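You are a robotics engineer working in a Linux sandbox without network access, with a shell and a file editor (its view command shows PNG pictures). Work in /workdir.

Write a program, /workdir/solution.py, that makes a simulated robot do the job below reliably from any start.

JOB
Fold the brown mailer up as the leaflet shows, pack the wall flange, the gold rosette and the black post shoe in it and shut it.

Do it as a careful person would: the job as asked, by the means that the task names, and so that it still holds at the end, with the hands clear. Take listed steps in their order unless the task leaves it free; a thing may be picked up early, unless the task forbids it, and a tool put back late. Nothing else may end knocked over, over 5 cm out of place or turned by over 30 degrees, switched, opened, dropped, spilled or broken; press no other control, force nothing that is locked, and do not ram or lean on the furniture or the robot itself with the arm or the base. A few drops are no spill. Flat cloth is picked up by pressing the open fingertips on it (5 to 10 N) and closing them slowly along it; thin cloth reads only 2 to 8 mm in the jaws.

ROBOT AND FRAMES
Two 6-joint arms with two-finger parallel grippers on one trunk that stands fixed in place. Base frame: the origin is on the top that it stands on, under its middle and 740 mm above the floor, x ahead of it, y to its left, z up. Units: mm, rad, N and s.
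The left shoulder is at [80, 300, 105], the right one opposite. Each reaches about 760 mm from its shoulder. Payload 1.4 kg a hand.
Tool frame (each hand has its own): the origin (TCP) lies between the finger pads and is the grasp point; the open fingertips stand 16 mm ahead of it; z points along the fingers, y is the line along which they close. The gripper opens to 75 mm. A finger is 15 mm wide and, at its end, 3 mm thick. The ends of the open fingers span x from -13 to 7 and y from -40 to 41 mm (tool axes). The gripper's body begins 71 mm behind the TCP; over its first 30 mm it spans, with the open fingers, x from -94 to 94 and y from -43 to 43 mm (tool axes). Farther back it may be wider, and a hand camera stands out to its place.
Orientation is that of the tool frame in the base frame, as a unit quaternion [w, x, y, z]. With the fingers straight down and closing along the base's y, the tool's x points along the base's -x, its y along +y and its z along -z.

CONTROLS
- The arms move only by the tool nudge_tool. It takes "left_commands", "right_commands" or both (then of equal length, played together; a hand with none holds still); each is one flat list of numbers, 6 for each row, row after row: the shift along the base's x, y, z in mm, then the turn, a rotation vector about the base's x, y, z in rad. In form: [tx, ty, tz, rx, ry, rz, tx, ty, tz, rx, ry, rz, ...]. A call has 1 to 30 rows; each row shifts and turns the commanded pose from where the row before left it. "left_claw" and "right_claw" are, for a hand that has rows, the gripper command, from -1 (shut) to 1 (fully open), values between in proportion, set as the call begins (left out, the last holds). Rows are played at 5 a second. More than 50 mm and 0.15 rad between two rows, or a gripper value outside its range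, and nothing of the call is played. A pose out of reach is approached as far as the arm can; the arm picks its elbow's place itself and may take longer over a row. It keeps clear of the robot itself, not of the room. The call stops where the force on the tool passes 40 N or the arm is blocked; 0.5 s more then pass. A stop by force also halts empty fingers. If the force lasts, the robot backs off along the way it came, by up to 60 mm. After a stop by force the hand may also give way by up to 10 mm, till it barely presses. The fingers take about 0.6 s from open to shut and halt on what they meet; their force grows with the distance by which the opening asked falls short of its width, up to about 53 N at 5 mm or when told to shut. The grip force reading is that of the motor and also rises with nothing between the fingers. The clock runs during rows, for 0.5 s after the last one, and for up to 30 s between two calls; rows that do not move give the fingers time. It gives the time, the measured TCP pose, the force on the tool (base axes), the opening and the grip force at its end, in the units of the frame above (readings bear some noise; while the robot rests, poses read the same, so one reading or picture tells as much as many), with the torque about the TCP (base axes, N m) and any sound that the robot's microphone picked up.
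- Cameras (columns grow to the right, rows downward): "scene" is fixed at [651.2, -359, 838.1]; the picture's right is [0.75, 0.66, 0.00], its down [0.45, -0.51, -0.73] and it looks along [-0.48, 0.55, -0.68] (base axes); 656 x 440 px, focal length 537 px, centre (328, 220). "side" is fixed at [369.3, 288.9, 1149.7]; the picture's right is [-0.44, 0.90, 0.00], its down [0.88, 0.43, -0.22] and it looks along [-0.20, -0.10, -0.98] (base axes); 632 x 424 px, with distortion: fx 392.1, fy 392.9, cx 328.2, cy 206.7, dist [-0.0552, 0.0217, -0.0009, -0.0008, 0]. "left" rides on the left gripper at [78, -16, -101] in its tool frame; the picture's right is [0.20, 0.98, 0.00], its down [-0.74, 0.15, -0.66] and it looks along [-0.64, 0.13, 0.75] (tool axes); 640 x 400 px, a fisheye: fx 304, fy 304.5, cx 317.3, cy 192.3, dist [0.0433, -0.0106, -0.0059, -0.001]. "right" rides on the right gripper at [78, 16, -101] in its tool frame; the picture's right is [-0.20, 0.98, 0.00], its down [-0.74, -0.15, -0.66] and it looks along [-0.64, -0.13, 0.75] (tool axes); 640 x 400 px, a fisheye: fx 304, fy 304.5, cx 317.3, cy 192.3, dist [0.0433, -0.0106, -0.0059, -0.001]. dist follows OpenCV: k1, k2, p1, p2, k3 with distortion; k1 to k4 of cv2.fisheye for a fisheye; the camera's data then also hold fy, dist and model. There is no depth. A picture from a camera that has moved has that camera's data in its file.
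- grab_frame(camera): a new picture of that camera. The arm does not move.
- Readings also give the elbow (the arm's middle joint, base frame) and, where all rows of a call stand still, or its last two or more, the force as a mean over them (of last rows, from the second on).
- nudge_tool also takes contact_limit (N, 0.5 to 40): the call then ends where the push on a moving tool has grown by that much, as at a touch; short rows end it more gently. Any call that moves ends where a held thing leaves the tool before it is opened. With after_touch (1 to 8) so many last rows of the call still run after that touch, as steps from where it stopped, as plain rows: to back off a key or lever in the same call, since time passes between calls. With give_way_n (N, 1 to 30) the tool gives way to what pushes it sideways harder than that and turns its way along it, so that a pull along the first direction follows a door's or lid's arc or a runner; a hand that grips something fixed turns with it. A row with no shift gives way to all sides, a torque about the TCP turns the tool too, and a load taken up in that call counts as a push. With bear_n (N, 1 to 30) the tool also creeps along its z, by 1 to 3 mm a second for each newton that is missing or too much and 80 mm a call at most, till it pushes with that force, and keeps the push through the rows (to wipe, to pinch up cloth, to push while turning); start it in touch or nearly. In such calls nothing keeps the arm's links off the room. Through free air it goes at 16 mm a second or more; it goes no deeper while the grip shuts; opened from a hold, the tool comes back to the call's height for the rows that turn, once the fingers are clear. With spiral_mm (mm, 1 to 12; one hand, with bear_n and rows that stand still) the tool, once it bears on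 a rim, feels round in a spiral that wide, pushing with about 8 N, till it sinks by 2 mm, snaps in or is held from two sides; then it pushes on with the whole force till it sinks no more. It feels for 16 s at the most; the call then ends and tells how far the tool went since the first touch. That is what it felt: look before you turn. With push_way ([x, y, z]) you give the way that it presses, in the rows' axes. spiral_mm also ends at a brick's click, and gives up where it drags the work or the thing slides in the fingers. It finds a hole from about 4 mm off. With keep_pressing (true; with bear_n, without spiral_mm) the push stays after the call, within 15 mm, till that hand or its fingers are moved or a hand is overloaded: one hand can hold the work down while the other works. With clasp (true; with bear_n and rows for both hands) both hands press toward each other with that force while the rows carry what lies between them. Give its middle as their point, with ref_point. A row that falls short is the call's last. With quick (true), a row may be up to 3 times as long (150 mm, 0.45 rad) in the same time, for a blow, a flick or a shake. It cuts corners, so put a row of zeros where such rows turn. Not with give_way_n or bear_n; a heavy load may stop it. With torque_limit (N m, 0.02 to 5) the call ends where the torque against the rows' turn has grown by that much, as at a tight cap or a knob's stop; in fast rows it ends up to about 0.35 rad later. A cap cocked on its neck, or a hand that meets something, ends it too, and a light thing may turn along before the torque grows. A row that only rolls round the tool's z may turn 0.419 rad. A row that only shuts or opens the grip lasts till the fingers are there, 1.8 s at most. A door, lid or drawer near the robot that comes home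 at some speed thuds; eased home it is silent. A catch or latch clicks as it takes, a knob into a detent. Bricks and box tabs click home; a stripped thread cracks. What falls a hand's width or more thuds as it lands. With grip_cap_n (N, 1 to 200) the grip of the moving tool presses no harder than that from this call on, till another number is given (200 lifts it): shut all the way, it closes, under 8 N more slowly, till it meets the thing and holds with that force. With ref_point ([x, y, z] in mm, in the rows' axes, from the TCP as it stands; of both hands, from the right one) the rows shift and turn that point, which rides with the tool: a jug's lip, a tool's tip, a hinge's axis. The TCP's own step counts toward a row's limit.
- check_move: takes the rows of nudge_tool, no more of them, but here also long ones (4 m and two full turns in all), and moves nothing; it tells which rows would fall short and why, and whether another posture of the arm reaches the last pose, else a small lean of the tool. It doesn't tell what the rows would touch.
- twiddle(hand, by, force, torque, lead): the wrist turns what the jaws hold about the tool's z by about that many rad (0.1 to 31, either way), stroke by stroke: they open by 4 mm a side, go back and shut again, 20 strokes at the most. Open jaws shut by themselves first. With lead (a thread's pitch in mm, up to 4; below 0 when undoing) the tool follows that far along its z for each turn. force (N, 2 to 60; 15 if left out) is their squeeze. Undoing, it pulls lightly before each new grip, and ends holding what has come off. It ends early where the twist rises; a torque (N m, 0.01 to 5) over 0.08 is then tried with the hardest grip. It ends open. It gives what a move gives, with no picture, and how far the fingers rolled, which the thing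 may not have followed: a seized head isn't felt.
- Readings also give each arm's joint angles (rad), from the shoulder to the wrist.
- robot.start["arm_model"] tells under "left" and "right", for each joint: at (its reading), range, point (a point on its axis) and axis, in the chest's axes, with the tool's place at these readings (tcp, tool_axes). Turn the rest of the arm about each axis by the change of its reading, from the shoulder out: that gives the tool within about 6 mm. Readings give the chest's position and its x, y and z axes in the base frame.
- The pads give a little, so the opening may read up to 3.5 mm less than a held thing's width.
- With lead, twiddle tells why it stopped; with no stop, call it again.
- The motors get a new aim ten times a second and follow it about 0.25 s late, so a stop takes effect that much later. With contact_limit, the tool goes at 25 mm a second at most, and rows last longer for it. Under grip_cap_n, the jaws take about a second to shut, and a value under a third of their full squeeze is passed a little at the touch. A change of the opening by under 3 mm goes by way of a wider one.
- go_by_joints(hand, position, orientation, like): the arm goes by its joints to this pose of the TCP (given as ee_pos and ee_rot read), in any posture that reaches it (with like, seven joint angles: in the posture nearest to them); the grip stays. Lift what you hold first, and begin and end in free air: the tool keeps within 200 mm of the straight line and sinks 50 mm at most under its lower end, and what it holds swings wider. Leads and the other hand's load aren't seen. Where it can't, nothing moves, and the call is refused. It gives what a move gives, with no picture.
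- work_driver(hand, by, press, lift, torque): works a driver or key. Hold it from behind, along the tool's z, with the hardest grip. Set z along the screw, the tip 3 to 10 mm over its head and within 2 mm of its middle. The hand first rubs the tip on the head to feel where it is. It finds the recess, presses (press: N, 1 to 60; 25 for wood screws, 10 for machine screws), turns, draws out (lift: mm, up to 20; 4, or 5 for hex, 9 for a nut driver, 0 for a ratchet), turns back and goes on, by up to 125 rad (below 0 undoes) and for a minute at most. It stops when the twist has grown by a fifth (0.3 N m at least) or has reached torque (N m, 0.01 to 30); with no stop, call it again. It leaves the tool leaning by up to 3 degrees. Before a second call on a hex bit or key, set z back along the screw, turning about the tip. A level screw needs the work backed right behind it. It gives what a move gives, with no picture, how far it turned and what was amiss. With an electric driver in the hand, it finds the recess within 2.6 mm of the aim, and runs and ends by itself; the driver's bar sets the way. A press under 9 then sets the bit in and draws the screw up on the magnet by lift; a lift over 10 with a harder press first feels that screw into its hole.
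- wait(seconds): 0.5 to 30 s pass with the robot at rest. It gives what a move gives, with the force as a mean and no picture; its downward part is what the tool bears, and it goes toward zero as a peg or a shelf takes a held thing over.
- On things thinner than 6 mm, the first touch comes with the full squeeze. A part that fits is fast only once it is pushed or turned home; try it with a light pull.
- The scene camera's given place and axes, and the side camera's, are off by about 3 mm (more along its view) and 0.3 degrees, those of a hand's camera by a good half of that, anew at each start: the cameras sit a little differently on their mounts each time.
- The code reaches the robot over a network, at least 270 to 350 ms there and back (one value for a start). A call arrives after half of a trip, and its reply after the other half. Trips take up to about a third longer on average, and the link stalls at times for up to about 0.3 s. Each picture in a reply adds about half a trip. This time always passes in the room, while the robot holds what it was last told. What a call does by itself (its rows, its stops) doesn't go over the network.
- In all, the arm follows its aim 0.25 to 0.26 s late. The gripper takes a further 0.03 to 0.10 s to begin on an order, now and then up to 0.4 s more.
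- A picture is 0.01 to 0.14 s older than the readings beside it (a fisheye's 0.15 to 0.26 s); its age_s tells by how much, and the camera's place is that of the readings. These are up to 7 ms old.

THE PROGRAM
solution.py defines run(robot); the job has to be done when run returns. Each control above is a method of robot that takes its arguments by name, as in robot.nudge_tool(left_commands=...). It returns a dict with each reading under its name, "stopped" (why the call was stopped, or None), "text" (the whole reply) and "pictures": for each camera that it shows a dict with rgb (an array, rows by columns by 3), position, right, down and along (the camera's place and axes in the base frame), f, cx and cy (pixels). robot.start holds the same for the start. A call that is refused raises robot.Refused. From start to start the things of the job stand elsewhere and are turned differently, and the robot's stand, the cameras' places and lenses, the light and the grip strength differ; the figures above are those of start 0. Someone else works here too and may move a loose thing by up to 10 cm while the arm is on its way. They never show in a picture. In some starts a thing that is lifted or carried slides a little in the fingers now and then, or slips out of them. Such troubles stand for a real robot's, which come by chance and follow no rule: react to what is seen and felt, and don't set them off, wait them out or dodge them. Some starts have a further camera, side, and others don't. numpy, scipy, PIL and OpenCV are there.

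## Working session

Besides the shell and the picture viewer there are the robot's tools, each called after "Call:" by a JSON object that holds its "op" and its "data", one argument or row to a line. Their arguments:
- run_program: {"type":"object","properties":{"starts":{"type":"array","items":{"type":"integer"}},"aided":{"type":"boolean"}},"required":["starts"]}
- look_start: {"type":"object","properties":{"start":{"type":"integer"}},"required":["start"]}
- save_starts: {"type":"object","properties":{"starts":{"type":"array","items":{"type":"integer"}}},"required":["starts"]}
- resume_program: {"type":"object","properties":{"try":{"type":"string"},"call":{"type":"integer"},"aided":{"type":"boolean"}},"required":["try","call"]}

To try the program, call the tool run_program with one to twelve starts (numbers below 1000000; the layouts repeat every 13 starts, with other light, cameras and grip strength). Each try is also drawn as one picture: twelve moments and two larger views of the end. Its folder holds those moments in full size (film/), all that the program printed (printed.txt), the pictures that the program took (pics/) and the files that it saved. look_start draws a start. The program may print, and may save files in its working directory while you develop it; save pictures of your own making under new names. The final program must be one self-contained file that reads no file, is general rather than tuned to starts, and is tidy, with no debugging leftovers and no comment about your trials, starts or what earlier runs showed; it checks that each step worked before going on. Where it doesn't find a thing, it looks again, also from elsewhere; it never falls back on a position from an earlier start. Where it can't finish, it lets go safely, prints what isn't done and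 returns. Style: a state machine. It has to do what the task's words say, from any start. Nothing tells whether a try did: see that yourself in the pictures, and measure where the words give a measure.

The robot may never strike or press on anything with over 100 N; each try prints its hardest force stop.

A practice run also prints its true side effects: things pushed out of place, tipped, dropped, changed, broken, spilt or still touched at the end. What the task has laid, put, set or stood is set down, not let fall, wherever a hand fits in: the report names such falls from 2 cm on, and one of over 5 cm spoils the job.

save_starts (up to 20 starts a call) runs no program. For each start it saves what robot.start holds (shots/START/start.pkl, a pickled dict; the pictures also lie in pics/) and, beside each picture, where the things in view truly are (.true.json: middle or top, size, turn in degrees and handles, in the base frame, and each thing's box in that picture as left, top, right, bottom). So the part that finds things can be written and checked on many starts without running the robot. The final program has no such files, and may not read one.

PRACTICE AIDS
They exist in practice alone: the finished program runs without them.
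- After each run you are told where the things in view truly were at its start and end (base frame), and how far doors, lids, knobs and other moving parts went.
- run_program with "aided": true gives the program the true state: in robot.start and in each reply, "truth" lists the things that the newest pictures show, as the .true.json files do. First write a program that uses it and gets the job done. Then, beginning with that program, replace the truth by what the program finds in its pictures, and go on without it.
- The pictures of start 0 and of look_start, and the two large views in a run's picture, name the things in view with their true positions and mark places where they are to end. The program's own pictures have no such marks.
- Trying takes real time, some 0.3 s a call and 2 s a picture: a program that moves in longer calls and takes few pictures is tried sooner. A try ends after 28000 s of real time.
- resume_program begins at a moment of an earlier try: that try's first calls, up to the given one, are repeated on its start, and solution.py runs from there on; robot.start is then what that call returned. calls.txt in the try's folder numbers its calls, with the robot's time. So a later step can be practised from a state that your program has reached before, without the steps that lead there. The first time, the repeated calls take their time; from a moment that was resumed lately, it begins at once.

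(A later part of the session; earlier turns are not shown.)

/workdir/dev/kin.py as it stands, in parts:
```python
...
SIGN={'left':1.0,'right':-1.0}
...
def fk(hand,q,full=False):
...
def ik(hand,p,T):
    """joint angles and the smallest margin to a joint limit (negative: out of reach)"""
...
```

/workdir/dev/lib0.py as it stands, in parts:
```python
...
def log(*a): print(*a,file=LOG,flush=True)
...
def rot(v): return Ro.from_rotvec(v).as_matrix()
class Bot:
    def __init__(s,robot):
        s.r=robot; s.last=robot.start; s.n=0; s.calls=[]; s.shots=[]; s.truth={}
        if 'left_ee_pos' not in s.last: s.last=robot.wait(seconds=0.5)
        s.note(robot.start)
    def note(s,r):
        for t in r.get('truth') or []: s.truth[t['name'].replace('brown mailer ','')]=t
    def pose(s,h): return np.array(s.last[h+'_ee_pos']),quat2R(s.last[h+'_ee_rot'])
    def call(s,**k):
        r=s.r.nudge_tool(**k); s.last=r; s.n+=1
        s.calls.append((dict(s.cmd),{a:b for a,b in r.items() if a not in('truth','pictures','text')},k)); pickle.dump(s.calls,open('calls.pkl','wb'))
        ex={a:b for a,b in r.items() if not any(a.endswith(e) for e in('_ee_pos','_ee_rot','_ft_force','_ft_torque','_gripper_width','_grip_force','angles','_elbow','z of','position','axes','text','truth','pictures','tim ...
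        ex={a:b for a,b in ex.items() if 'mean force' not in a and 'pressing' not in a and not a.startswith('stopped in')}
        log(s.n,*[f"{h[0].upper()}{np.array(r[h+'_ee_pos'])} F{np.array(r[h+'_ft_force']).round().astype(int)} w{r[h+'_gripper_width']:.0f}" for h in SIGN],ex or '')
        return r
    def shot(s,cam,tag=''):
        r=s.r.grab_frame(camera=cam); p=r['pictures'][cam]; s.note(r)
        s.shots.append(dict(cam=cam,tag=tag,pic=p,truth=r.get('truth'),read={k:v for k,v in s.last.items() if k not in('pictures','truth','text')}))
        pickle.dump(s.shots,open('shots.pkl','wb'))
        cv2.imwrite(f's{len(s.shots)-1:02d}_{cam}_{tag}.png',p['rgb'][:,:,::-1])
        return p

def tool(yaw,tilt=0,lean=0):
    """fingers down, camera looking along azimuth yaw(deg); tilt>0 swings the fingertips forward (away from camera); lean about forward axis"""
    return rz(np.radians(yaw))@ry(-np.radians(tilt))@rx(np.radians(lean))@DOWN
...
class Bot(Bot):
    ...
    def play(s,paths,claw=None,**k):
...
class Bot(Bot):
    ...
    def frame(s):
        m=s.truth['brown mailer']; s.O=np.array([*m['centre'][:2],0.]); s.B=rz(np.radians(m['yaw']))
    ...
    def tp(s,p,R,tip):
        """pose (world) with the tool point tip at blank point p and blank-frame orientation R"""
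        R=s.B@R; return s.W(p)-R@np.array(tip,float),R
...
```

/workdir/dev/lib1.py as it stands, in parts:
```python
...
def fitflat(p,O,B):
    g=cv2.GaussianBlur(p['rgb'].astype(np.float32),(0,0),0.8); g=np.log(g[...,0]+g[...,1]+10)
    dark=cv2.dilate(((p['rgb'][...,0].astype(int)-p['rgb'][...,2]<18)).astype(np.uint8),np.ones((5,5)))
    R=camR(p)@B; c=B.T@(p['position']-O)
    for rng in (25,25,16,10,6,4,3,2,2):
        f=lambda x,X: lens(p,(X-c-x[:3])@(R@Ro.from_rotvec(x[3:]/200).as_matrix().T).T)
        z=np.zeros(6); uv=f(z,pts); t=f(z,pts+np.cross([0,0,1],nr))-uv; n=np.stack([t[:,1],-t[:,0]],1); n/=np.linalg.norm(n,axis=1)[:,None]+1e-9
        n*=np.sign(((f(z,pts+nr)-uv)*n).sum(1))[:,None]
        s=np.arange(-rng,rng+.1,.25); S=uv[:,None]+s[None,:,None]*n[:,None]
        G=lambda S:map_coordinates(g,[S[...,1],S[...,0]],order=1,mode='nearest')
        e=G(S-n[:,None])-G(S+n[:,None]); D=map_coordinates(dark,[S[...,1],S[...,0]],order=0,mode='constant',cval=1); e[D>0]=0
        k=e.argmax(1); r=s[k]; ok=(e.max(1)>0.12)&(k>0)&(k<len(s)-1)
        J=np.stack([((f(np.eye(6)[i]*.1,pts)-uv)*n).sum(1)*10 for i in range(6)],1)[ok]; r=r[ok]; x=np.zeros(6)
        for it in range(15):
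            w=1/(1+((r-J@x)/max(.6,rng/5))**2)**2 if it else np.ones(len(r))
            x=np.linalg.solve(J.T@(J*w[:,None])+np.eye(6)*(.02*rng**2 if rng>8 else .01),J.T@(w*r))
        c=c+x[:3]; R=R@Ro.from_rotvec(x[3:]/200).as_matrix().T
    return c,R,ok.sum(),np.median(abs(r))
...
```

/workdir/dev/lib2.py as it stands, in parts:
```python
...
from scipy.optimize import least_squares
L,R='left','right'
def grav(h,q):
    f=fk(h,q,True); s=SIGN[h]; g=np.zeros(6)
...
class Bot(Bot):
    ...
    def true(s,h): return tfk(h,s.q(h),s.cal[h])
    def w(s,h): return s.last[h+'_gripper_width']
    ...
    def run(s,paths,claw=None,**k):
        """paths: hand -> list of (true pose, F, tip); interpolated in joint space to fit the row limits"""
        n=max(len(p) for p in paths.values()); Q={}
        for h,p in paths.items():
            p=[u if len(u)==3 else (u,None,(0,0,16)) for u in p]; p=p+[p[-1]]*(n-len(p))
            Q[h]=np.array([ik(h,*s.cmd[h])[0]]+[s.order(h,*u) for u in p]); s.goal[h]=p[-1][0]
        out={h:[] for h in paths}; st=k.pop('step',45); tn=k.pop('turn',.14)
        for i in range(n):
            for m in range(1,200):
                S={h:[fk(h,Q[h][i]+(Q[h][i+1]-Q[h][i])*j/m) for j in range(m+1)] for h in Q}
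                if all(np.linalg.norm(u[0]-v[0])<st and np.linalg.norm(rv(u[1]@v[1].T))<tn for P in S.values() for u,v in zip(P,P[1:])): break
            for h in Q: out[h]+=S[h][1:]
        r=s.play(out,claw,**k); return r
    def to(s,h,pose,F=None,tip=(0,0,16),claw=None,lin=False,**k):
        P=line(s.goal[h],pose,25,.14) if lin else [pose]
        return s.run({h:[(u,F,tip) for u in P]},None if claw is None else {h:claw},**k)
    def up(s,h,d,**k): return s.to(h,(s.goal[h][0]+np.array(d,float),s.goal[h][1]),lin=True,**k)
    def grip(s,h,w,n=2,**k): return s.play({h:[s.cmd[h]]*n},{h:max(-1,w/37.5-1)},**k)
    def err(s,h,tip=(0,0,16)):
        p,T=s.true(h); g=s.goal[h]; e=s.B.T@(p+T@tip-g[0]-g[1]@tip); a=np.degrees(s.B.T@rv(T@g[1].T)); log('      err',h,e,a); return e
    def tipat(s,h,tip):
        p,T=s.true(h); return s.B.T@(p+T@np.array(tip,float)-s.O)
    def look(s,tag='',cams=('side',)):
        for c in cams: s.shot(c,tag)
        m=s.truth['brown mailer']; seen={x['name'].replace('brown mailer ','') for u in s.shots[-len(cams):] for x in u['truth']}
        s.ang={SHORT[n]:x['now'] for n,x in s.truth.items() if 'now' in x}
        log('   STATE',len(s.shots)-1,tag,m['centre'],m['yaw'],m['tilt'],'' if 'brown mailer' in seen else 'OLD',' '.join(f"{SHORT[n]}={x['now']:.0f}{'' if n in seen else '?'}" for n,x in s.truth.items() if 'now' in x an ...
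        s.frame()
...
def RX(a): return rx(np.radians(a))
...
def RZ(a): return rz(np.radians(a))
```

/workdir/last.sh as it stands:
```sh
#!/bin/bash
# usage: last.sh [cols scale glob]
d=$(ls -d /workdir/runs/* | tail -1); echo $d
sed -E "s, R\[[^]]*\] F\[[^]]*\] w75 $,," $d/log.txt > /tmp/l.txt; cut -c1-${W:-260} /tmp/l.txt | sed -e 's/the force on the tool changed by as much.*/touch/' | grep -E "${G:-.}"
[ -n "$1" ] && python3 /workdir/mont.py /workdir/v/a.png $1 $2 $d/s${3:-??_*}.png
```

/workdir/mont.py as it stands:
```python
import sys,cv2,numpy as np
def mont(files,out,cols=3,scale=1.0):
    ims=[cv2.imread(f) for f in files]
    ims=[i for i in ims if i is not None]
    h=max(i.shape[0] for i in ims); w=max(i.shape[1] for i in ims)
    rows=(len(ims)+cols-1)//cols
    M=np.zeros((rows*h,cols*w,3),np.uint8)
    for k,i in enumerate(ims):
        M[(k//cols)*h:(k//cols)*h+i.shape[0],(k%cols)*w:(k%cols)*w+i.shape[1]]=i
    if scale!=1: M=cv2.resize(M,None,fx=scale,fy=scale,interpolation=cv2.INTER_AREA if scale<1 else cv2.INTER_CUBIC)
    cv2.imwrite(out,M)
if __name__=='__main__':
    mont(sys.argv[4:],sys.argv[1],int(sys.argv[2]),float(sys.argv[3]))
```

Call:
{"op": "run_program", "data": {
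  "starts": [1],
  "aided": true
}}

```text
start 1: the program ran to its end; ended at 209 s after 636 calls; force stops 0; side effects: none; picture: runs/018_start1/film.png
truly, at the start (base frame, mm): brown mailer middle [143.0, 98.0, 2.0], turned 81.0 degrees; wall flange middle [67.0, 484.0, 24.0], turned 4.0 degrees; brown mailer inside top [139.0, 99.0, 3.0], turned 81.0 degrees; gold rosette middle [61.0, 569.0, 24.0], turned 4.0 degrees; black post shoe middle [55.0, 654.0, 23.0], turned 4.0 degrees; brown mailer right front ear middle [251.0, 203.0, 2.0], turned to -0.0 degrees (shut 90.0, open 0.0); brown mailer right inner wall middle [175.0, 307.0, 2.0], turned to 0.0 degrees (shut 90.0, open 0.0); brown mailer right wall top middle [169.0, 269.0, 2.0], turned to 0.0 degrees (shut 90.0, open 0.0); brown mailer right outer wall middle [163.0, 230.0, 2.0], turned to -0.0 degrees (shut 90.0, open 0.0); brown mailer front wall middle [233.0, 84.0, 2.0], turned to 0.0 degrees (shut 90.0, open 0.0); brown mailer left front ear middle [214.0, -34.0, 2.0], turned to -0.0 degrees (shut 90.0, open 0.0); brown mailer right back ear middle [71.0, 230.0, 2.0], turned to 0.0 degrees (shut 90.0, open 0.0); brown mailer left inner wall middle [111.0, -111.0, 2.0], turned to 0.0 degrees (shut 90.0, open 0.0); brown mailer left wall top middle [117.0, -73.0, 2.0], turned to 0.0 degrees (shut 90.0, open 0.0); brown mailer left outer wall middle [123.0, -34.0, 2.0], turned to -0.0 degrees (shut 90.0, open 0.0); brown mailer back wall middle [52.0, 112.0, 2.0], turned to -0.0 degrees (shut 90.0, open 0.0)
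truly, at the end (base frame, mm): brown mailer middle [143.0, 98.0, 2.0], turned 81.0 degrees; wall flange middle [67.0, 484.0, 24.0], turned 4.0 degrees; brown mailer inside top [139.0, 99.0, 3.0], turned 81.0 degrees; gold rosette middle [61.0, 569.0, 24.0], turned 4.0 degrees; black post shoe middle [55.0, 654.0, 23.0], turned 4.0 degrees; brown mailer left front ear middle [214.0, -34.0, 2.0], turned to -0.0 degrees (shut 90.0, open 0.0); brown mailer left outer wall middle [123.0, -34.0, 2.0], turned to -0.0 degrees (shut 90.0, open 0.0); brown mailer left wall top middle [117.0, -73.0, 2.0], turned to 0.0 degrees (shut 90.0, open 0.0); brown mailer right front ear middle [251.0, 203.0, 2.0], turned to -0.0 degrees (shut 90.0, open 0.0); brown mailer left inner wall middle [111.0, -111.0, 2.0], turned to 0.0 degrees (shut 90.0, open 0.0); brown mailer front wall middle [233.0, 84.0, 2.0], turned to 0.0 degrees (shut 90.0, open 0.0); brown mailer right outer wall middle [163.0, 230.0, 2.0], turned to -0.0 degrees (shut 90.0, open 0.0); brown mailer right wall top middle [169.0, 269.0, 2.0], turned to 0.0 degrees (shut 90.0, open 0.0); brown mailer left back ear middle [35.0, -7.0, 2.0], turned to 0.0 degrees (shut 90.0, open 0.0); brown mailer right inner wall middle [175.0, 307.0, 2.0], turned to 0.0 degrees (shut 90.0, open 0.0); brown mailer back wall middle [52.0, 112.0, 2.0], turned to -0.0 degrees (shut 90.0, open 0.0)
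truly, parts that move: brown mailer right front ear turns from 90 (shut) to 0 (open) degrees: -0 at the start, -0 to -0 on the way, -0 at the end; brown mailer right inner wall turns from 90 (shut) to 0 (open) degrees: 0 at the start, 0 to 0 on the way, 0 at the end; brown mailer right wall top turns from 90 (shut) to 0 (open) degrees: 0 at the start, 0 to 0 on the way, 0 at the end; brown mailer right outer wall turns from 90 (shut) to 0 (open) degrees: -0 at the start, -0 to -0 on the way, -0 at the end; brown mailer front wall turns from 90 (shut) to 0 (open) degrees: 0 at the start, 0 to 0 on the way, 0 at the end; brown mailer left front ear turns from 90 (shut) to 0 (open) degrees: -0 at the start, -0 to -0 on the way, -0 at the end; brown mailer right back ear turns from 90 (shut) to 0 (open) degrees: 0 at the start, 0 to 0 on the way, 0 at the end; brown mailer left inner wall turns from 90 (shut) to 0 (open) degrees: 0 at the start, 0 to 0 on the way, 0 at the end
```

```bash
cd /workdir; W=700 ./last.sh | head -30
```

```text
/workdir/runs/018_start1
1 L[399.5 296.  102.8] F[ 1 -1  0] w75
2 L[330.2 197.7 122.9] F[ 1 -1  1] w75
left hand would fall short: row 11, 12, 13, 14, 15, 16, 17, 18, 19, 20, 21, 22, 23, 24, 25, 26, 27, 28, 29, 30 (row 11: the arm would meet the robot's body; short by 10.0 mm and 0.0 rad; no clear posture reaches the last pose from here)
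left hand would fall short: row 14, 15, 16, 17, 18, 19, 20, 21, 22, 23, 24, 25, 26, 27, 28, 29, 30 (row 14: the arm would meet the robot's body; short by 11.0 mm and 0.0 rad; no clear posture reaches the last pose from here)
left hand would fall short: row 2, 3, 4, 5, 6, 7, 8, 9, 10, 11, 12, 13, 14, 15, 16, 17, 18, 19, 20, 21, 22, 23, 24, 25, 26, 27, 28, 29, 30 (row 2: the arm would meet the robot's body; short by 108.0 mm and 0.227 rad; no clear posture reaches the last pose from here)
3 L[329.3 198.9 123.2] F[ 1 -1  0] w75
4 L[329.2 198.6 123.3] F[0 1 0] w75
!! IK right 22 [248.1 -67.2  79.6] (array([ 0.6, -0.2,  2.4,  0.7,  1.3,  2.2]), -0.18555091629269826)
5 L[329.2 198.6 123.4] F[0 0 0] w75 R[240.6 -62.8  79.4] F[ 1  0 -1] w75 {'right hand out of reach, approached as far as the arm can': 'row 22 (row 22: joint 6 at its end (1 is at the shoulder); short by 2.0 mm and 0.07 rad)'}
6 L[329.3 198.6 123.5] F[0 1 0] w75
```

```bash
cd /workdir; cat > dev/t6.py <<'E'
import pickle,glob,sys,re
sys.path.insert(0,'/workdir/dev')
from kin import *
import matplotlib
E
python3 dev/t6.py 2>&1 | tail -1
cat > dev/t6.py <<'E'
import pickle,glob,sys,re
sys.path.insert(0,'/workdir/dev')
from kin import *
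from scipy.optimize import least_squares
np.set_printoptions(precision=1,suppress=True,linewidth=200)
D=pickle.load(open(glob.glob('/workdir/runs/018*/guard.pkl')[0],'rb'))
B=[];A=[]
for h,P,n0,t,o in D:
    m=re.search(r'\(row (\d+): (.*?); short by ([\d.]+) mm and ([\d.]+)',t)
    if not m: continue
    i=int(m[1])-1
    if i<n0 or float(m[3])>13: continue
    d=P[i][0]-P[i-1][0]; p=P[i][0]-d*min(1,float(m[3])/10)
    q,_=ik(h,p,P[i][1])
    if q is None: continue
    if 'body' in m[2] and o is None: B.append(fk(h,q,True))
    if 'other' in m[2]: A.append((fk(h,q,True),fk('right',ik('right',*o)[0],True)))
print(len(B),len(A))
pickle.dump((B,A),open('/tmp/g.pkl','wb'))
def box(x0,x1,y,z0,z1): return np.array([[a,b,c] for a in np.linspace(x0,x1,5) for b in (-y,0,y) for c in (z0,z1)])
for f in B[:45]:
    T=f['T'];p=f['p']
    parts=dict(tip=box(-13,7,41,0,16),body=box(-94,94,43,-101,-71),cam=np.array([[78,-16,-101]]),w=np.array([[-44,0,-166]]))
    s=''
    for k,v in parts.items():
        X=p+v@T.T; r=np.hypot(X[:,0],X[:,1]); i=r.argmin(); s+=f' {k} {r[i]:4.0f} z{X[i,2]:4.0f}'
    print(s,'j4',round(np.hypot(*f['j4'][:2])),'poledir',(T.T@np.r_[-p[:2],0]/np.hypot(*p[:2])))
E
python3 dev/t6.py
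```

```text
ModuleNotFoundError: No module named 'matplotlib'
265 164
 tip  153 z   8 body   50 z  86 cam  216 z 117 w   89 z 168 j4 99 poledir [-0.8 -0.5 -0.4]
 tip  124 z  55 body   40 z  78 cam   67 z  54 w   75 z 192 j4 94 poledir [ 0.4 -0.6 -0.7]
 tip   49 z  41 body   47 z 157 cam  195 z  63 w  155 z 196 j4 158 poledir [-0.6 -0.7  0.4]
 tip    3 z 156 body    9 z 249 cam  135 z 221 w   74 z 331 j4 103 poledir [-0.3 -0.9  0.2]
 tip   54 z  33 body   72 z  98 cam  114 z 102 w  188 z 153 j4 194 poledir [ 0.7 -0.6  0.4]
 tip   91 z  36 body   12 z  87 cam   53 z  89 w   37 z 196 j4 41 poledir [ 0.4 -0.6 -0.7]
 tip   57 z 141 body   12 z 208 cam   22 z 239 w  101 z 305 j4 112 poledir [ 1.   0.2 -0.1]
 tip   50 z  66 body   28 z 164 cam   94 z 148 w   65 z 244 j4 67 poledir [ 0.3 -0.9 -0.2]
 tip   31 z  74 body   62 z 162 cam  161 z 139 w  142 z 227 j4 141 poledir [-0.3 -0.8  0.5]
 tip   27 z  62 body    6 z 189 cam   41 z 199 w  174 z 179 j4 176 poledir [ 0.7 -0.3  0.6]
 tip   52 z  99 body   30 z 148 cam   97 z 105 w   93 z 241 j4 145 poledir [ 0.4 -0.8 -0.4]
 tip   40 z  60 body   16 z 166 cam   62 z 140 w   67 z 230 j4 79 poledir [ 0.9 -0.4 -0.2]
 tip   54 z  37 body   36 z 125 cam   69 z 154 w  127 z 216 j4 127 poledir [ 0.6 -0.8  0. ]
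 tip   52 z  85 body   20 z 207 cam  177 z 138 w  109 z 251 j4 155 poledir [-0.7 -0.7 -0. ]
 tip   89 z  45 body   30 z 127 cam   97 z 150 w   52 z 200 j4 57 poledir [-0.1 -0.8 -0.6]
 tip  226 z  63 body  268 z 139 cam  311 z 151 w  359 z 199 j4 367 poledir [ 0.1 -0.9  0.5]
 tip   99 z  24 body   43 z 122 cam  118 z  77 w   44 z 189 j4 43 poledir [ 0.  -0.8 -0.6]
 tip   52 z  90 body   41 z  81 cam   84 z  54 w  139 z 175 j4 207 poledir [ 0.5 -0.8 -0.4]
 tip   47 z 144 body   13 z 195 cam  100 z 180 w   41 z 303 j4 73 poledir [ 0.1 -0.8 -0.6]
 tip   33 z 142 body    2 z 206 cam   85 z 212 w    8 z 319 j4 14 poledir [ 0.3 -0.8 -0.4]
 tip   63 z 126 body   26 z 230 cam  158 z 225 w   60 z 297 j4 59 poledir [-0.7 -0.7 -0.1]
 tip   12 z 183 body   30 z 244 cam  110 z 221 w  104 z 327 j4 114 poledir [ 0.5 -0.9  0.1]
 tip  165 z  77 body   55 z 157 cam  227 z 172 w  104 z 198 j4 107 poledir [-0.9 -0.1 -0.4]
 tip   20 z 154 body   11 z 258 cam  148 z 176 w   97 z 305 j4 137 poledir [-0.4 -0.9  0. ]
 tip    7 z 136 body   71 z 195 cam  140 z 177 w  172 z 235 j4 184 poledir [ 0.2 -0.7  0.7]
 tip   37 z 105 body   19 z 220 cam  168 z 163 w  113 z 258 j4 152 poledir [-0.9 -0.   0.3]
 tip   34 z  91 body   89 z 139 cam  145 z  86 w  189 z 190 j4 213 poledir [ 0.4 -0.8  0.4]
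 tip   12 z 146 body   17 z 211 cam  103 z 199 w   85 z 299 j4 113 poledir [ 0.5 -0.9  0.1]
 tip   89 z 157 body   22 z 198 cam  149 z 279 w   31 z 304 j4 23 poledir [-0.9  0.1 -0.3]
 tip   54 z  29 body   74 z 111 cam  144 z 143 w  136 z 194 j4 137 poledir [-0.3 -0.9  0.2]
 tip  182 z  32 body   60 z  68 cam  210 z 171 w   85 z 152 j4 67 poledir [-0.8  0.3 -0.6]
 tip   31 z 103 body   37 z 201 cam  157 z  80 w  147 z 216 j4 212 poledir [-0.4 -0.9  0.1]
 tip   79 z  54 body   14 z 120 cam   22 z 157 w  125 z 226 j4 132 poledir [ 0.8 -0.6 -0.2]
 tip   20 z 105 body   22 z 193 cam   67 z 217 w  126 z 259 j4 131 poledir [ 0.6 -0.8  0.3]
 tip   70 z  21 body   31 z  63 cam   76 z  72 w   87 z 187 j4 98 poledir [ 0.6 -0.7 -0.3]
 tip  128 z  31 body   30 z 113 cam  198 z 150 w   79 z 191 j4 78 poledir [-0.9 -0.4 -0.2]
 tip   20 z 177 body   11 z 324 cam  116 z 189 w   88 z 324 j4 138 poledir [-0.  -0.9 -0.4]
 tip   25 z  73 body   52 z 198 cam   84 z 196 w  204 z 126 j4 208 poledir [ 0.5 -0.3  0.8]
 tip   33 z  77 body   94 z 138 cam  148 z 134 w  200 z 173 j4 200 poledir [ 0.3 -0.7  0.7]
 tip   29 z 117 body   16 z 242 cam  171 z 168 w  111 z 287 j4 158 poledir [-0.8 -0.5  0.3]
 tip    5 z 153 body   48 z 231 cam  127 z 163 w  140 z 269 j4 169 poledir [ 0.4 -0.9  0.3]
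 tip    6 z  79 body   13 z 183 cam   49 z 207 w  151 z 198 j4 155 poledir [ 0.8 -0.2  0.5]
 tip   60 z   8 body   65 z 139 cam   99 z 150 w  147 z 161 j4 169 poledir [-0.1 -1.   0. ]
 tip   48 z  17 body   20 z 141 cam   49 z 163 w  180 z 158 j4 185 poledir [0.8 0.6 0.3]
 tip  119 z 204 body   19 z 214 cam  172 z 315 w   90 z 302 j4 97 poledir [-0.8  0.4 -0.4]
```

```bash
cd /workdir; cat > dev/shape.py <<'E'
import numpy as np
from kin import *
def _box(x0,x1,y,z0,z1,n=7): return np.array([[a,b,c] for a in np.linspace(x0,x1,n) for b in (-y,-y/2,0,y/2,y) for c in (z0,z1)])
def seg(a,b,n): return np.array(a)+np.linspace(0,1,n)[:,None]*(np.array(b)-np.array(a))
def spheres(h,f,w=75):
    """centres and radii"""
    T,p=f['T'],f['p']; o=w/2
    fing=np.array([[x,s*(o+y),z] for s in(-1,1) for x,y,z in [(-3,0,13),(-5,4,-5),(-20,4,-25),(0,8,-30),(-40,6,-50),(0,16,-55),(-60,8,-66),(-25,22,-66)]])
    body=_box(-84,84,33,-91,-81)
    cam=np.array([[78,-16*SIGN[h],-101],[85,-16*SIGN[h],-120]])
    P=[p+fing@T.T,p+body@T.T,p+cam@T.T,seg(p+T@[-44,0,-110],f['w'],3),seg(f['w'],f['j4'],3),seg(f['j4'],f['el'],8),seg(f['el'],f['sh'],8)]
    r=[5,10,25,35,35,32,40]
    return np.vstack(P),np.concatenate([np.full(len(a),b) for a,b in zip(P,r)]),np.concatenate([np.full(len(a),i) for i,a in enumerate(P)])
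E
cat > dev/t7.py <<'E'
import pickle,sys
sys.path.insert(0,'/workdir/dev')
from shape import *
np.set_printoptions(precision=0,suppress=True,linewidth=200)
B,A=pickle.load(open('/tmp/g.pkl','rb'))
g=[]
for f,o in A:
    P,r,k=spheres('left',f); Q,s,l=spheres('right',o); d=np.linalg.norm(P[:,None]-Q,axis=2)-r[:,None]-s; i,j=np.unravel_index(d.argmin(),d.shape); g.append((d.min(),k[i],l[j]))
g=np.array(g); print('arm-arm',np.percentile(g[:,0],[0,10,50,90,100]))
for a in range(7):
    m=(g[:,1]==a)|(g[:,2]==a)
    if m.sum(): print(a,m.sum(),np.percentile(g[m,0],[0,10,50,90,100]))
def cap(P,r,c,z1): return (np.hypot(np.hypot(P[:,0]-c[0],P[:,1]-c[1]),np.maximum(0,P[:,2]-z1))-r)
for z1 in (40,60,80,100,120,140):
    o=[]
    for f in B:
        P,r,k=spheres('left',f); m=k<5
        o.append((cap(P[m],r[m],(0,0),z1).min(),cap(P[m],r[m],(60,300),105).min()))
    o=np.array(o); print(z1,np.percentile(o[o[:,1]>120,0],[0,10,50,90,100]))
print(o[o[:,0]>110].T)
for p,lean in (([191.6,122.3,31],46),([149,139,54],40),([153,138,53],28)):
    from lib2 import *
    f=fk('left',ik('left',np.array(p),RZ(81)@RX(-lean)@tool(180))[0],True); P,r,k=spheres('left',f); m=k<5
    a=cap(P[m],r[m],(0,0),100); b=cap(P[m],r[m],(60,300),105); print(a.min(),k[a.argmin()],b.min(),k[b.argmin()], (np.linalg.norm(P[m][:,None]-P[k==6],axis=2)-r[m][:,None]).min())
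E
cd dev; python3 t7.py
```

```text
arm-arm [-44. -27.  -2.  36.  67.]
0 71 [-23. -10.  -0.  36.  64.]
1 122 [-41. -26.  -2.  39.  67.]
2 40 [-44. -31. -23.  14.  50.]
3 38 [-44. -34. -16.  30.  46.]
4 4 [ 4.  7. 32. 62. 67.]
40 [ 27.  46.  72. 127. 175.]
60 [ 17.  39.  60. 108. 156.]
80 [ 13.  34.  53.  92. 137.]
100 [  7.  25.  43.  77. 125.]
120 [ -7.  15.  36.  64. 112.]
140 [-8.  9. 31. 56. 95.]
[[226. 247. 229. 257. 159. 242. 206. 128. 115. 135. 195.]
 [ 67.  70.  69.  65.  89.  61.  52. 120.  53.  99.  74.]]
91.93310970963388 3 67.36249612281888 2 50.7222641200335
77.2236369997059 1 46.49772102484991 2 29.511501380671604
87.2440482376735 1 64.42019064139198 2 43.53812922377843
```

```bash
cd /workdir/dev; cat > t8.py <<'E'
import pickle,sys
from shape import *
from scipy.optimize import least_squares
np.set_printoptions(precision=0,suppress=True,linewidth=200)
B,A=pickle.load(open('/tmp/g.pkl','rb'))
H0=np.array([[-3,40,5,10],[-10,45,-30,15],[-60,45,-70,20],[0,55,-70,20],[-70,30,-90,20],[-40,70,-90,15],[-44,20,-120,35],[30,20,-100,20]],float)
C0=np.array([[78,-16,-101,25],[-44,0,-166,35]],float)
def st(F): return {k:np.array([f[k] for f in F]) for k in F[0]}
FB=st(B); FA=st([a for a,b in A]); FO=st([b for a,b in A])
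def sph(F,x,s):
    H=x[:32].reshape(8,4); C=x[32:40].reshape(2,4)*[1,s,1,1]; S=np.vstack([H,H*[1,-1,1,1],C])
    P=F['p'][:,None]+np.einsum('nij,kj->nki',F['T'],S[:,:3])
    t=np.linspace(0,1,6)[None,:,None]
    E=[F['w'][:,None]*t+F['j4'][:,None]*(1-t),F['j4'][:,None]*t+F['el'][:,None]*(1-t)]
    return np.concatenate([P]+E,1),np.r_[S[:,3],[x[40]]*6,[x[41]]*6]
def res(x):
    P,r=sph(FB,x,1)
    a=np.hypot(np.maximum(0,np.hypot(P[...,0],P[...,1])-x[42]),np.maximum(0,P[...,2]-x[43]))-r-x[44]
    b=np.hypot(np.hypot(P[...,0]-60,P[...,1]-300),np.maximum(0,P[...,2]-x[46]))-r-x[45]
    P,r=sph(FA,x,1);Q,s=sph(FO,x,-1)
    d=np.linalg.norm(P[:,:,None]-Q[:,None],axis=3)-r[:,None]-s
    return np.r_[np.minimum(a,b).min(1),d.min((1,2))-x[47],(x-x0)*.1]
x0=np.r_[H0.ravel(),C0.ravel(),35,32,30,100,20,55,105,10]
best=None; rng=np.random.default_rng(0)
for it in range(4):
    s=least_squares(res,x0+rng.normal(size=48)*8*(it>0),loss='soft_l1',f_scale=4,max_nfev=60)
    if best is None or s.cost<best.cost: best=s
x=best.x; print(x[:40].reshape(-1,4),x[40:]); print(np.percentile(best.fun[:len(B)],[0,5,50,95,100]),np.percentile(best.fun[len(B):-48],[0,5,50,95,100]))
np.save('guard.npy',x)
E
python3 t8.py; python3 - <<'E'
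import cv2,glob
a=cv2.imread('/workdir/shots/12/pics/000_scene.png'); b=cv2.imread('/workdir/shots/7/pics/000_scene.png'); c=cv2.imread('/workdir/runs/017_start1/s05_scene_held70.png');d=cv2.imread('/workdir/runs/017_start1/s11_scene_held120.png')
import numpy as np
cv2.imwrite('/workdir/v/a.png',cv2.resize(np.hstack([c,d]),None,fx=1.4,fy=1.4,interpolation=cv2.INTER_CUBIC))
E
```

```text
[[  45.   59.   23.   17.]
 [ -29.   53.  -28.   17.]
 [ -81.   35.  -61.   16.]
 [  26.   47.  -74.   16.]
 [-122.   48. -107.   17.]
 [ -14.   84.  -95.   16.]
 [ -39.   49. -124.   16.]
 [  70.   40.  -93.   15.]
 [ 106.   -0.  -81.   17.]
 [-116.  -97. -147.   17.]] [ 13.  17.  82. 211. -17.  35. 125. -10.]
[-13.  -0.   0.   0.  15.] [-15.  -8.   0.   9.  15.]
```

View /workdir/v/a.png

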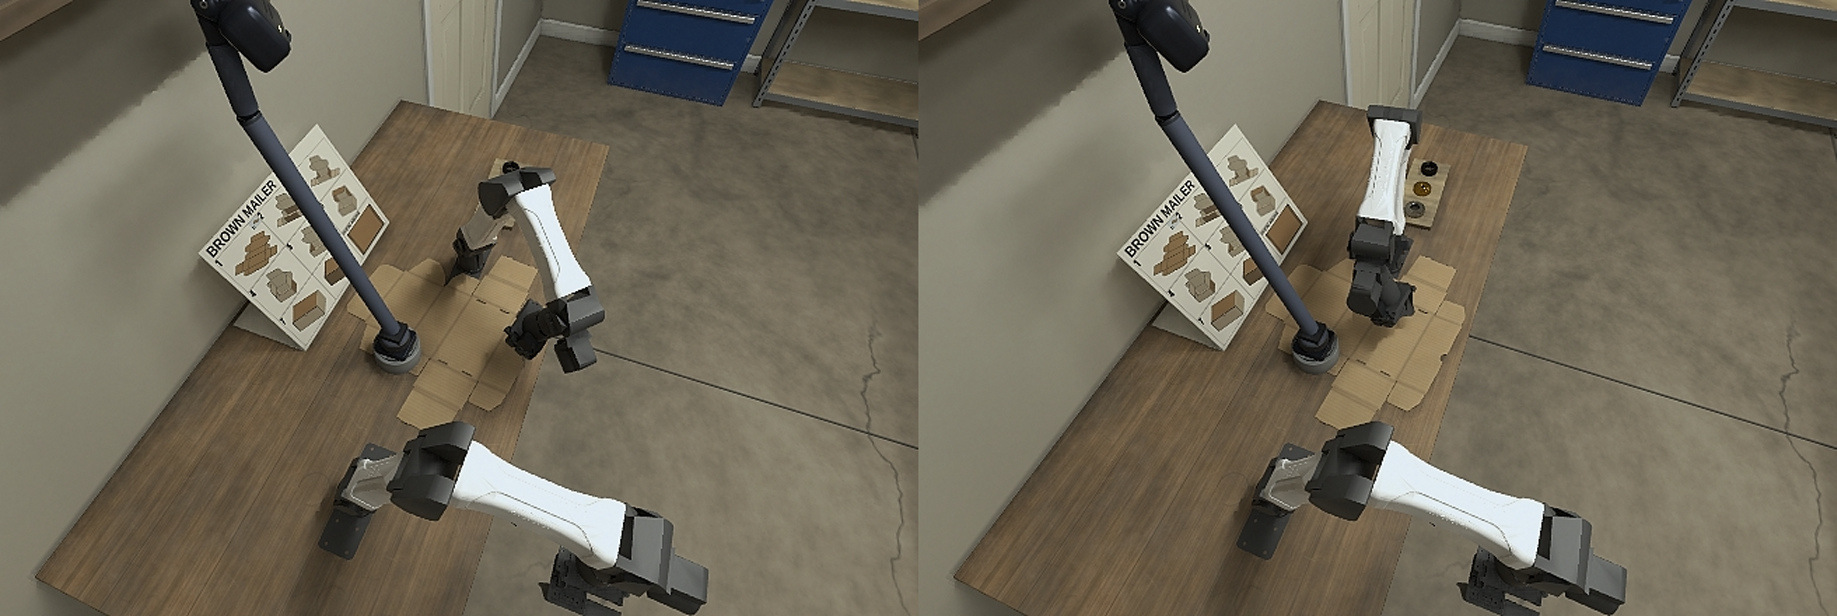

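```bash
cd /workdir/dev; python3 - <<'E'
s=open('t8.py').read()
s=s.replace("a=np.hypot(np.maximum(0,np.hypot(P[...,0],P[...,1])-x[42]),np.maximum(0,P[...,2]-x[43]))-r-x[44]","a=np.hypot(np.hypot(P[...,0]-x[44],P[...,1]),np.maximum(0,P[...,2]-x[43]))-r-x[42]")
s=s.replace("35,32,30,100,20,55,105,10]","35,32,40,100,0,55,105,5]").replace("range(4)","range(6)").replace("*8*(it>0)","*12*(it>0)")
open('t8.py','w').write(s)
E
python3 t8.py
```

```text
[[  -0.   22.   22.   12.]
 [  10.   66.  -18.   14.]
 [ -82.   27.  -24.   12.]
 [ -53.   45.  -54.   13.]
 [-116.   40. -100.   17.]
 [ -37.   91. -104.   17.]
 [  -9.   20.  -75.   10.]
 [  10.   54. -119.   12.]
 [  89.  -18.  -65.   23.]
 [ -40.   54. -201.   43.]] [  1.  34.   6. 203.  19.  43. 167.  -7.]
[-25. -14.  -0.  17.  41.] [-18. -11.   0.  12.  30.]
```

```bash
cd /workdir/dev; python3 - <<'E'
import pickle,cv2,numpy as np
from cam import *
S=pickle.load(open('/workdir/shots/7/start.pkl','rb'))
import glob,json
best=None
for s in range(13):
    d=pickle.load(open(f'/workdir/shots/{s}/start.pkl','rb'))
    for c in d['pictures']:
        for t in json.load(open(f'/workdir/shots/{s}/pics/000_{c}.true.json'))['things']:
            if t['name']=='leaflet': b=t['box']; print(s,c,b,t['centre'],t['size'],t['yaw'],t.get('tilt'))
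E
ls /workdir/pics /workdir/runs/002*/ /workdir/runs/002*/pics
```

```text
7 scene [182, 129, 320, 255] [532.0, -117.0, 133.0] [420.0, 193.0, 265.0] -90.0 0
7 right [295, 38, 662, 536] [532.0, -117.0, 133.0] [420.0, 193.0, 265.0] -90.0 0
7 left [-27, 48, 171, 495] [532.0, -117.0, 133.0] [420.0, 193.0, 265.0] -90.0 0
7 side [118, 17, 329, 200] [532.0, -117.0, 133.0] [420.0, 193.0, 265.0] -90.0 0
8 scene [324, 149, 407, 236] [538.0, 112.0, 133.0] [420.0, 193.0, 265.0] -87.0 0
8 right [453, 18, 658, 455] [538.0, 112.0, 133.0] [420.0, 193.0, 265.0] -87.0 0
8 left [-28, 38, 334, 505] [538.0, 112.0, 133.0] [420.0, 193.0, 265.0] -87.0 0
8 side [56, -17, 287, 186] [538.0, 112.0, 133.0] [420.0, 193.0, 265.0] -87.0 0
11 scene [276, 29, 498, 243] [540.0, 131.0, 133.0] [420.0, 193.0, 265.0] -89.0 0
11 right [453, 65, 664, 495] [540.0, 131.0, 133.0] [420.0, 193.0, 265.0] -89.0 0
11 left [-29, 54, 358, 535] [540.0, 131.0, 133.0] [420.0, 193.0, 265.0] -89.0 0
11 side [153, -18, 353, 105] [540.0, 131.0, 133.0] [420.0, 193.0, 265.0] -89.0 0
12 scene [116, 72, 326, 282] [540.0, -106.0, 133.0] [420.0, 193.0, 265.0] -89.0 0
12 right [491, 204, 670, 484] [540.0, -106.0, 133.0] [420.0, 193.0, 265.0] -89.0 0
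12 left [-23, 23, 182, 493] [540.0, -106.0, 133.0] [420.0, 193.0, 265.0] -89.0 0
12 side [121, 17, 337, 208] [540.0, -106.0, 133.0] [420.0, 193.0, 265.0] -89.0 0
/workdir/pics:

/workdir/runs/002_start11/:
calls.txt
film
film.png
pics
printed.txt
solution.py

/workdir/runs/002_start11/pics:
000_left.json
000_left.png
000_right.json
000_right.png
000_scene.json
000_scene.png
000_side.json
000_side.png
002_left.json
002_left.png
007_left.json
007_left.png
008_side.json
008_side.png
```

```bash
cd /workdir; python3 - <<'E'
import cv2
a=cv2.imread('runs/002_start11/pics/002_left.png'); b=cv2.imread('runs/002_start11/pics/007_left.png')
import numpy as np
cv2.imwrite('v/a.png',cv2.resize(np.hstack([a,b]),None,fx=1.5,fy=1.5,interpolation=cv2.INTER_CUBIC))
E
```

```text
(no output)
```

View /workdir/v/a.png

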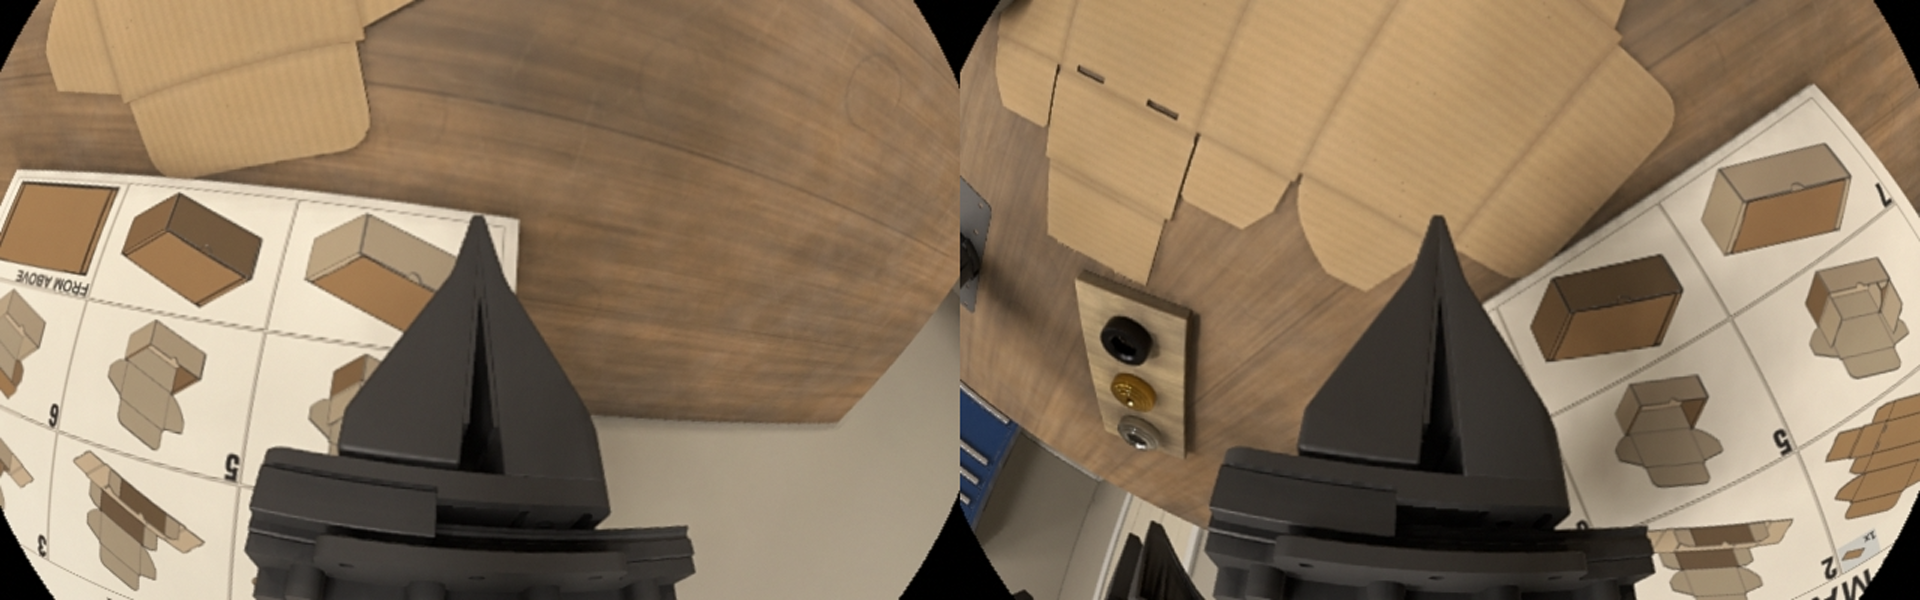

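```bash
cd /workdir; python3 - <<'E'
s=open('dev/lib2.py').read()
s=s.replace("        r=s.play(out,claw,**k); return r","""        for h in out:
            m=[ik(h,*u) for u in out[h]]; i=int(np.argmin([x[1] for x in m]))
            if m[i][1]<-.01: raise Stop(('ik',h,i,len(m),out[h][i][0],np.degrees(m[i][0]) if m[i][0] is not None else None))
        r=s.play(out,claw,**k)
        if any('out of reach' in x for x in r): raise Stop('short')
        return r""")
s=s.replace("L,R='left','right'","L,R='left','right'\nclass Stop(Exception): pass")
s+='''
def guarded(f):
    def run(robot):
        b=Bot(robot)
        try: f(b)
        except (Stop,RuntimeError) as e:
            import traceback; log('STOP',e,[x.lineno for x in traceback.extract_tb(e.__traceback__) if 'solution' in x.filename]); b.look('stop',('scene','side'))
    return run
TIP=np.array([-3,0,16.])
'''
open('dev/lib2.py','w').write(s)
s=open('dev/lib0.py').read()
s=s.replace("""for h in SIGN],ex or '')""","""for h in SIGN if h+'_commands' in k],ex or '')""").replace("log(s.n,*[","log(f'{s.n}/{s.r.count}',*[")
s=s.replace("s.r=robot; s.last","s.r=Count(robot); s.last")
s=s.replace("class Bot:","""class Count:
    def __init__(s,r): s.r=r; s.count=0; s.start=r.start
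    def __getattr__(s,n):
        s.count+=1; return getattr(s.r,n)
class Bot:""",1)
open('dev/lib0.py','w').write(s)
E
cat > solution.py <<'E'
import sys; sys.path.insert(0,'/workdir/dev')
from lib2 import *
@guarded
def run(b):
    b.frame(); h=L
    T0=tool(180)
    b.to(h,b.tp([0,0,50],T0,TIP)); p,T=b.tp([0,0,3],T0,TIP); F=[0,0,-8]
    b.to(h,(p,T),F,lin=True)
    b.to(h,(np.array([165,0,p[2]]),RZ(40)@T),F,lin=True); b.err(h); b.look(); b.to(h,(np.array([165,0,p[2]]),RZ(9)@T),F,lin=True); b.look()
    b.up(h,[0,0,40]); b.look()
    X=40
    def pose(phi,z=3,y=-50.5,w=75,F=None):
        t=np.array([-3,-w/2,16.])
        return b.tp([X,y,z],RX(-phi)@T0,t),F,t
    b.run({h:[pose(-3,40)]}); b.run({h:[pose(-3,12)]}); b.err(h)
    b.run({h:[pose(-3,3,F=[0,0,-20])]},step=6); b.err(h)
    b.grip(h,63,3,grip_cap_n=25); log(b.w(h))
    b.grip(h,0,3,grip_cap_n=6); w=b.w(h); y=b.tipat(h,[-3,-w/2,16])[1]; log(w,y)
    b.run({h:[pose(a,3,y,w,[0,0,-18]) for a in np.arange(4,51,7.5)]}); b.err(h)
    b.look('held')
    b.run({h:[pose(49,4,y,w,[0,0,-8])]}); b.grip(h,75,grip_cap_n=200); b.up(h,[0,0,40]); b.look('free')
    def g(phi,r=60,F=None,dz=0,tilt=20):
        A=RX(-(phi-90)); return b.tp(np.array([X,-56.5,1.5+dz])+A@[0,0,r],A@tool(180,tilt),[-3,0,8]),F,(0,0,0)
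    b.run({h:[g(90,110)]},{h:.1}); b.run({h:[g(45,105)]}); b.run({h:[g(45,58,dz=-3)]},step=15); b.shot(h,'astride')
    b.grip(h,0,4); b.look('grip')
    last=45
    for a in (70,90,105,120,135):
        b.run({h:[g(x,58,[0,0,-4]) for x in np.linspace(last,a,5)]}); b.err(h); b.look(f'held{a}',('scene',))
        last=a-25; b.run({h:[g(x,58) for x in np.linspace(a,last,4)]}); b.grip(h,30); b.look('free',('scene',)); b.grip(h,0,3)
    b.run({h:[g(x,58) for x in np.linspace(last,70,8)]}); b.look('back',('scene',));b.run({h:[g(85,58)]}); b.grip(h,60); b.look('free',('scene',))
E
```

```text
(no output)
```

Call:
{"op": "run_program", "data": {
  "starts": [1],
  "aided": true
}}

```text
start 1: the program ran to its end; ended at 35 s after 22 calls; force stops 0; side effects: none; picture: runs/019_start1/film.png
truly, at the start (base frame, mm): brown mailer middle [143.0, 98.0, 2.0], turned 81.0 degrees; wall flange middle [67.0, 484.0, 24.0], turned 4.0 degrees; brown mailer inside top [139.0, 99.0, 3.0], turned 81.0 degrees; gold rosette middle [61.0, 569.0, 24.0], turned 4.0 degrees; black post shoe middle [55.0, 654.0, 23.0], turned 4.0 degrees; brown mailer right front ear middle [251.0, 203.0, 2.0], turned to -0.0 degrees (shut 90.0, open 0.0); brown mailer right inner wall middle [175.0, 307.0, 2.0], turned to 0.0 degrees (shut 90.0, open 0.0); brown mailer right wall top middle [169.0, 269.0, 2.0], turned to 0.0 degrees (shut 90.0, open 0.0); brown mailer right outer wall middle [163.0, 230.0, 2.0], turned to -0.0 degrees (shut 90.0, open 0.0); brown mailer front wall middle [233.0, 84.0, 2.0], turned to 0.0 degrees (shut 90.0, open 0.0); brown mailer left front ear middle [214.0, -34.0, 2.0], turned to -0.0 degrees (shut 90.0, open 0.0); brown mailer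 right back ear middle [71.0, 230.0, 2.0], turned to 0.0 degrees (shut 90.0, open 0.0); brown mailer left inner wall middle [111.0, -111.0, 2.0], turned to 0.0 degrees (shut 90.0, open 0.0); brown mailer left wall top middle [117.0, -73.0, 2.0], turned to 0.0 degrees (shut 90.0, open 0.0); brown mailer left outer wall middle [123.0, -34.0, 2.0], turned to -0.0 degrees (shut 90.0, open 0.0); brown mailer back wall middle [52.0, 112.0, 2.0], turned to -0.0 degrees (shut 90.0, open 0.0)
truly, at the end (base frame, mm): brown mailer middle [159.0, 49.0, 2.0], turned 81.0 degrees; wall flange middle [67.0, 484.0, 24.0], turned 4.0 degrees; brown mailer inside top [155.0, 50.0, 3.0], turned 81.0 degrees; gold rosette middle [61.0, 569.0, 24.0], turned 4.0 degrees; black post shoe middle [55.0, 654.0, 23.0], turned 4.0 degrees; brown mailer front wall middle [250.0, 35.0, 2.0], turned to -0.0 degrees (shut 90.0, open 0.0); brown mailer right front ear middle [267.0, 154.0, 2.0], turned to 0.1 degrees (shut 90.0, open 0.0); brown mailer right outer wall middle [179.0, 182.0, 2.0], turned to 0.0 degrees (shut 90.0, open 0.0); brown mailer right wall top middle [185.0, 220.0, 2.0], turned to 0.0 degrees (shut 90.0, open 0.0); brown mailer back wall middle [68.0, 63.0, 2.0], turned to 0.0 degrees (shut 90.0, open 0.0); brown mailer right back ear middle [88.0, 182.0, 2.0], turned to 0.0 degrees (shut 90.0, open 0.0); brown mailer left front ear middle [230.0, -83.0, 2.0], turned to 0.2 degrees (shut 90.0, open 0.0); brown mailer right inner wall middle [191.0, 258.0, 2.0], turned to -0.0 degrees (shut 90.0, open 0.0); brown mailer left outer wall middle [138.0, -83.0, 2.0], turned to -0.0 degrees (shut 90.0, open 0.0); brown mailer left back ear middle [51.0, -56.0, 2.0], turned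 to 0.0 degrees (shut 90.0, open 0.0); brown mailer left wall top middle [133.0, -122.0, 2.0], turned to 0.0 degrees (shut 90.0, open 0.0)
truly, parts that move: brown mailer right front ear turns from 90 (shut) to 0 (open) degrees: -0 at the start, -0 to 0.1 on the way, 0.1 at the end; brown mailer right inner wall turns from 90 (shut) to 0 (open) degrees: 0 at the start, 0 to 0 on the way, -0 at the end; brown mailer right wall top turns from 90 (shut) to 0 (open) degrees: 0 at the start, 0 to 0 on the way, 0 at the end; brown mailer right outer wall turns from 90 (shut) to 0 (open) degrees: -0 at the start, -0 to 0.1 on the way, 0 at the end; brown mailer front wall turns from 90 (shut) to 0 (open) degrees: 0 at the start, -0.4 to 0.2 on the way, -0 at the end; brown mailer left front ear turns from 90 (shut) to 0 (open) degrees: -0 at the start, -0 to 0.2 on the way, 0.2 at the end; brown mailer right back ear turns from 90 (shut) to 0 (open) degrees: 0 at the start, 0 to 0 on the way, 0 at the end; brown mailer left inner wall turns from 90 (shut) to 0 (open) degrees: 0 at the start, 0 to 0 on the way, 0 at the end
```

```bash
cd /workdir; ./last.sh 4 0.6 '0[0-7]_*'
```

```text
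/workdir/runs/019_start1
1/1 L[132.8  93.8  67.9] F[ 1 -2  1] w75 
2/2 L[129.5  95.8  20.1] F[-4  0 12] w75 
3/3 L[143.3  25.4  20.1] F[-2  6  6] w75 
      err left [34.  16.8 -0.1] [ 3.9 -7.4 -1.5]
   STATE 0  [155.0, 55.0, 2.0] 82.0 0  
4/5 L[145.5  24.9  20.4] F[-2  0  9] w75 
   STATE 1  [158.0, 48.0, 2.0] 81.0 0  
5/7 L[154.9  -5.4  58.2] F[ 1  0 -1] w75 
   STATE 2  [158.0, 47.0, 2.0] 81.0 0  
6/9 L[245.1  69.7  54.6] F[ 2 -3  1] w75 
7/10 L[244.2  69.3  29.5] F[0 0 1] w75 
      err left [0.6 0.8 1. ] [-0.2  0.2  0.1]
8/11 L[244.9  68.8  18.1] F[-4  0 17] w74 
      err left [ 0.7 -0.5 -1.2] [-1.4 -1.6 -0.4]
9/12 L[249.4  67.9  17.8] F[-3  0 16] w63 
62.9
10/13 L[252.5  66.9  17.6] F[-2  0 18] w49 
48.9 -72.08791071548343
11/14 L[217.6  71.1  21. ] F[-4 -1 16] w18 
      err left [ -2.   11.1 -13.5] [ 4.1  0.6 -1. ]
   STATE 3 held [159.0, 47.0, 2.0] 81.0 0  
12/16 L[217.2  74.6  17.2] F[ 0 -1  2] w0 
13/17 L[234.5  70.1  43.5] F[ 0  0 10] w74 
14/18 L[232.   73.3  74.8] F[ 0  0 -2] w75 
   STATE 4 free [159.0, 49.0, 2.0] 81.0 0  
15/20 L[215.5  77.3 122. ] F[ 0  0 -1] w41 
STOP ('ik', 'left', 5, 6, array([294.1,  70.3,  82.1]), array([ 32.7,  45.7,  63. , 103.9,  53.3, -67. ])) [24]
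   STATE 6 stop [159.0, 49.0, 2.0] 81.0 0  
```

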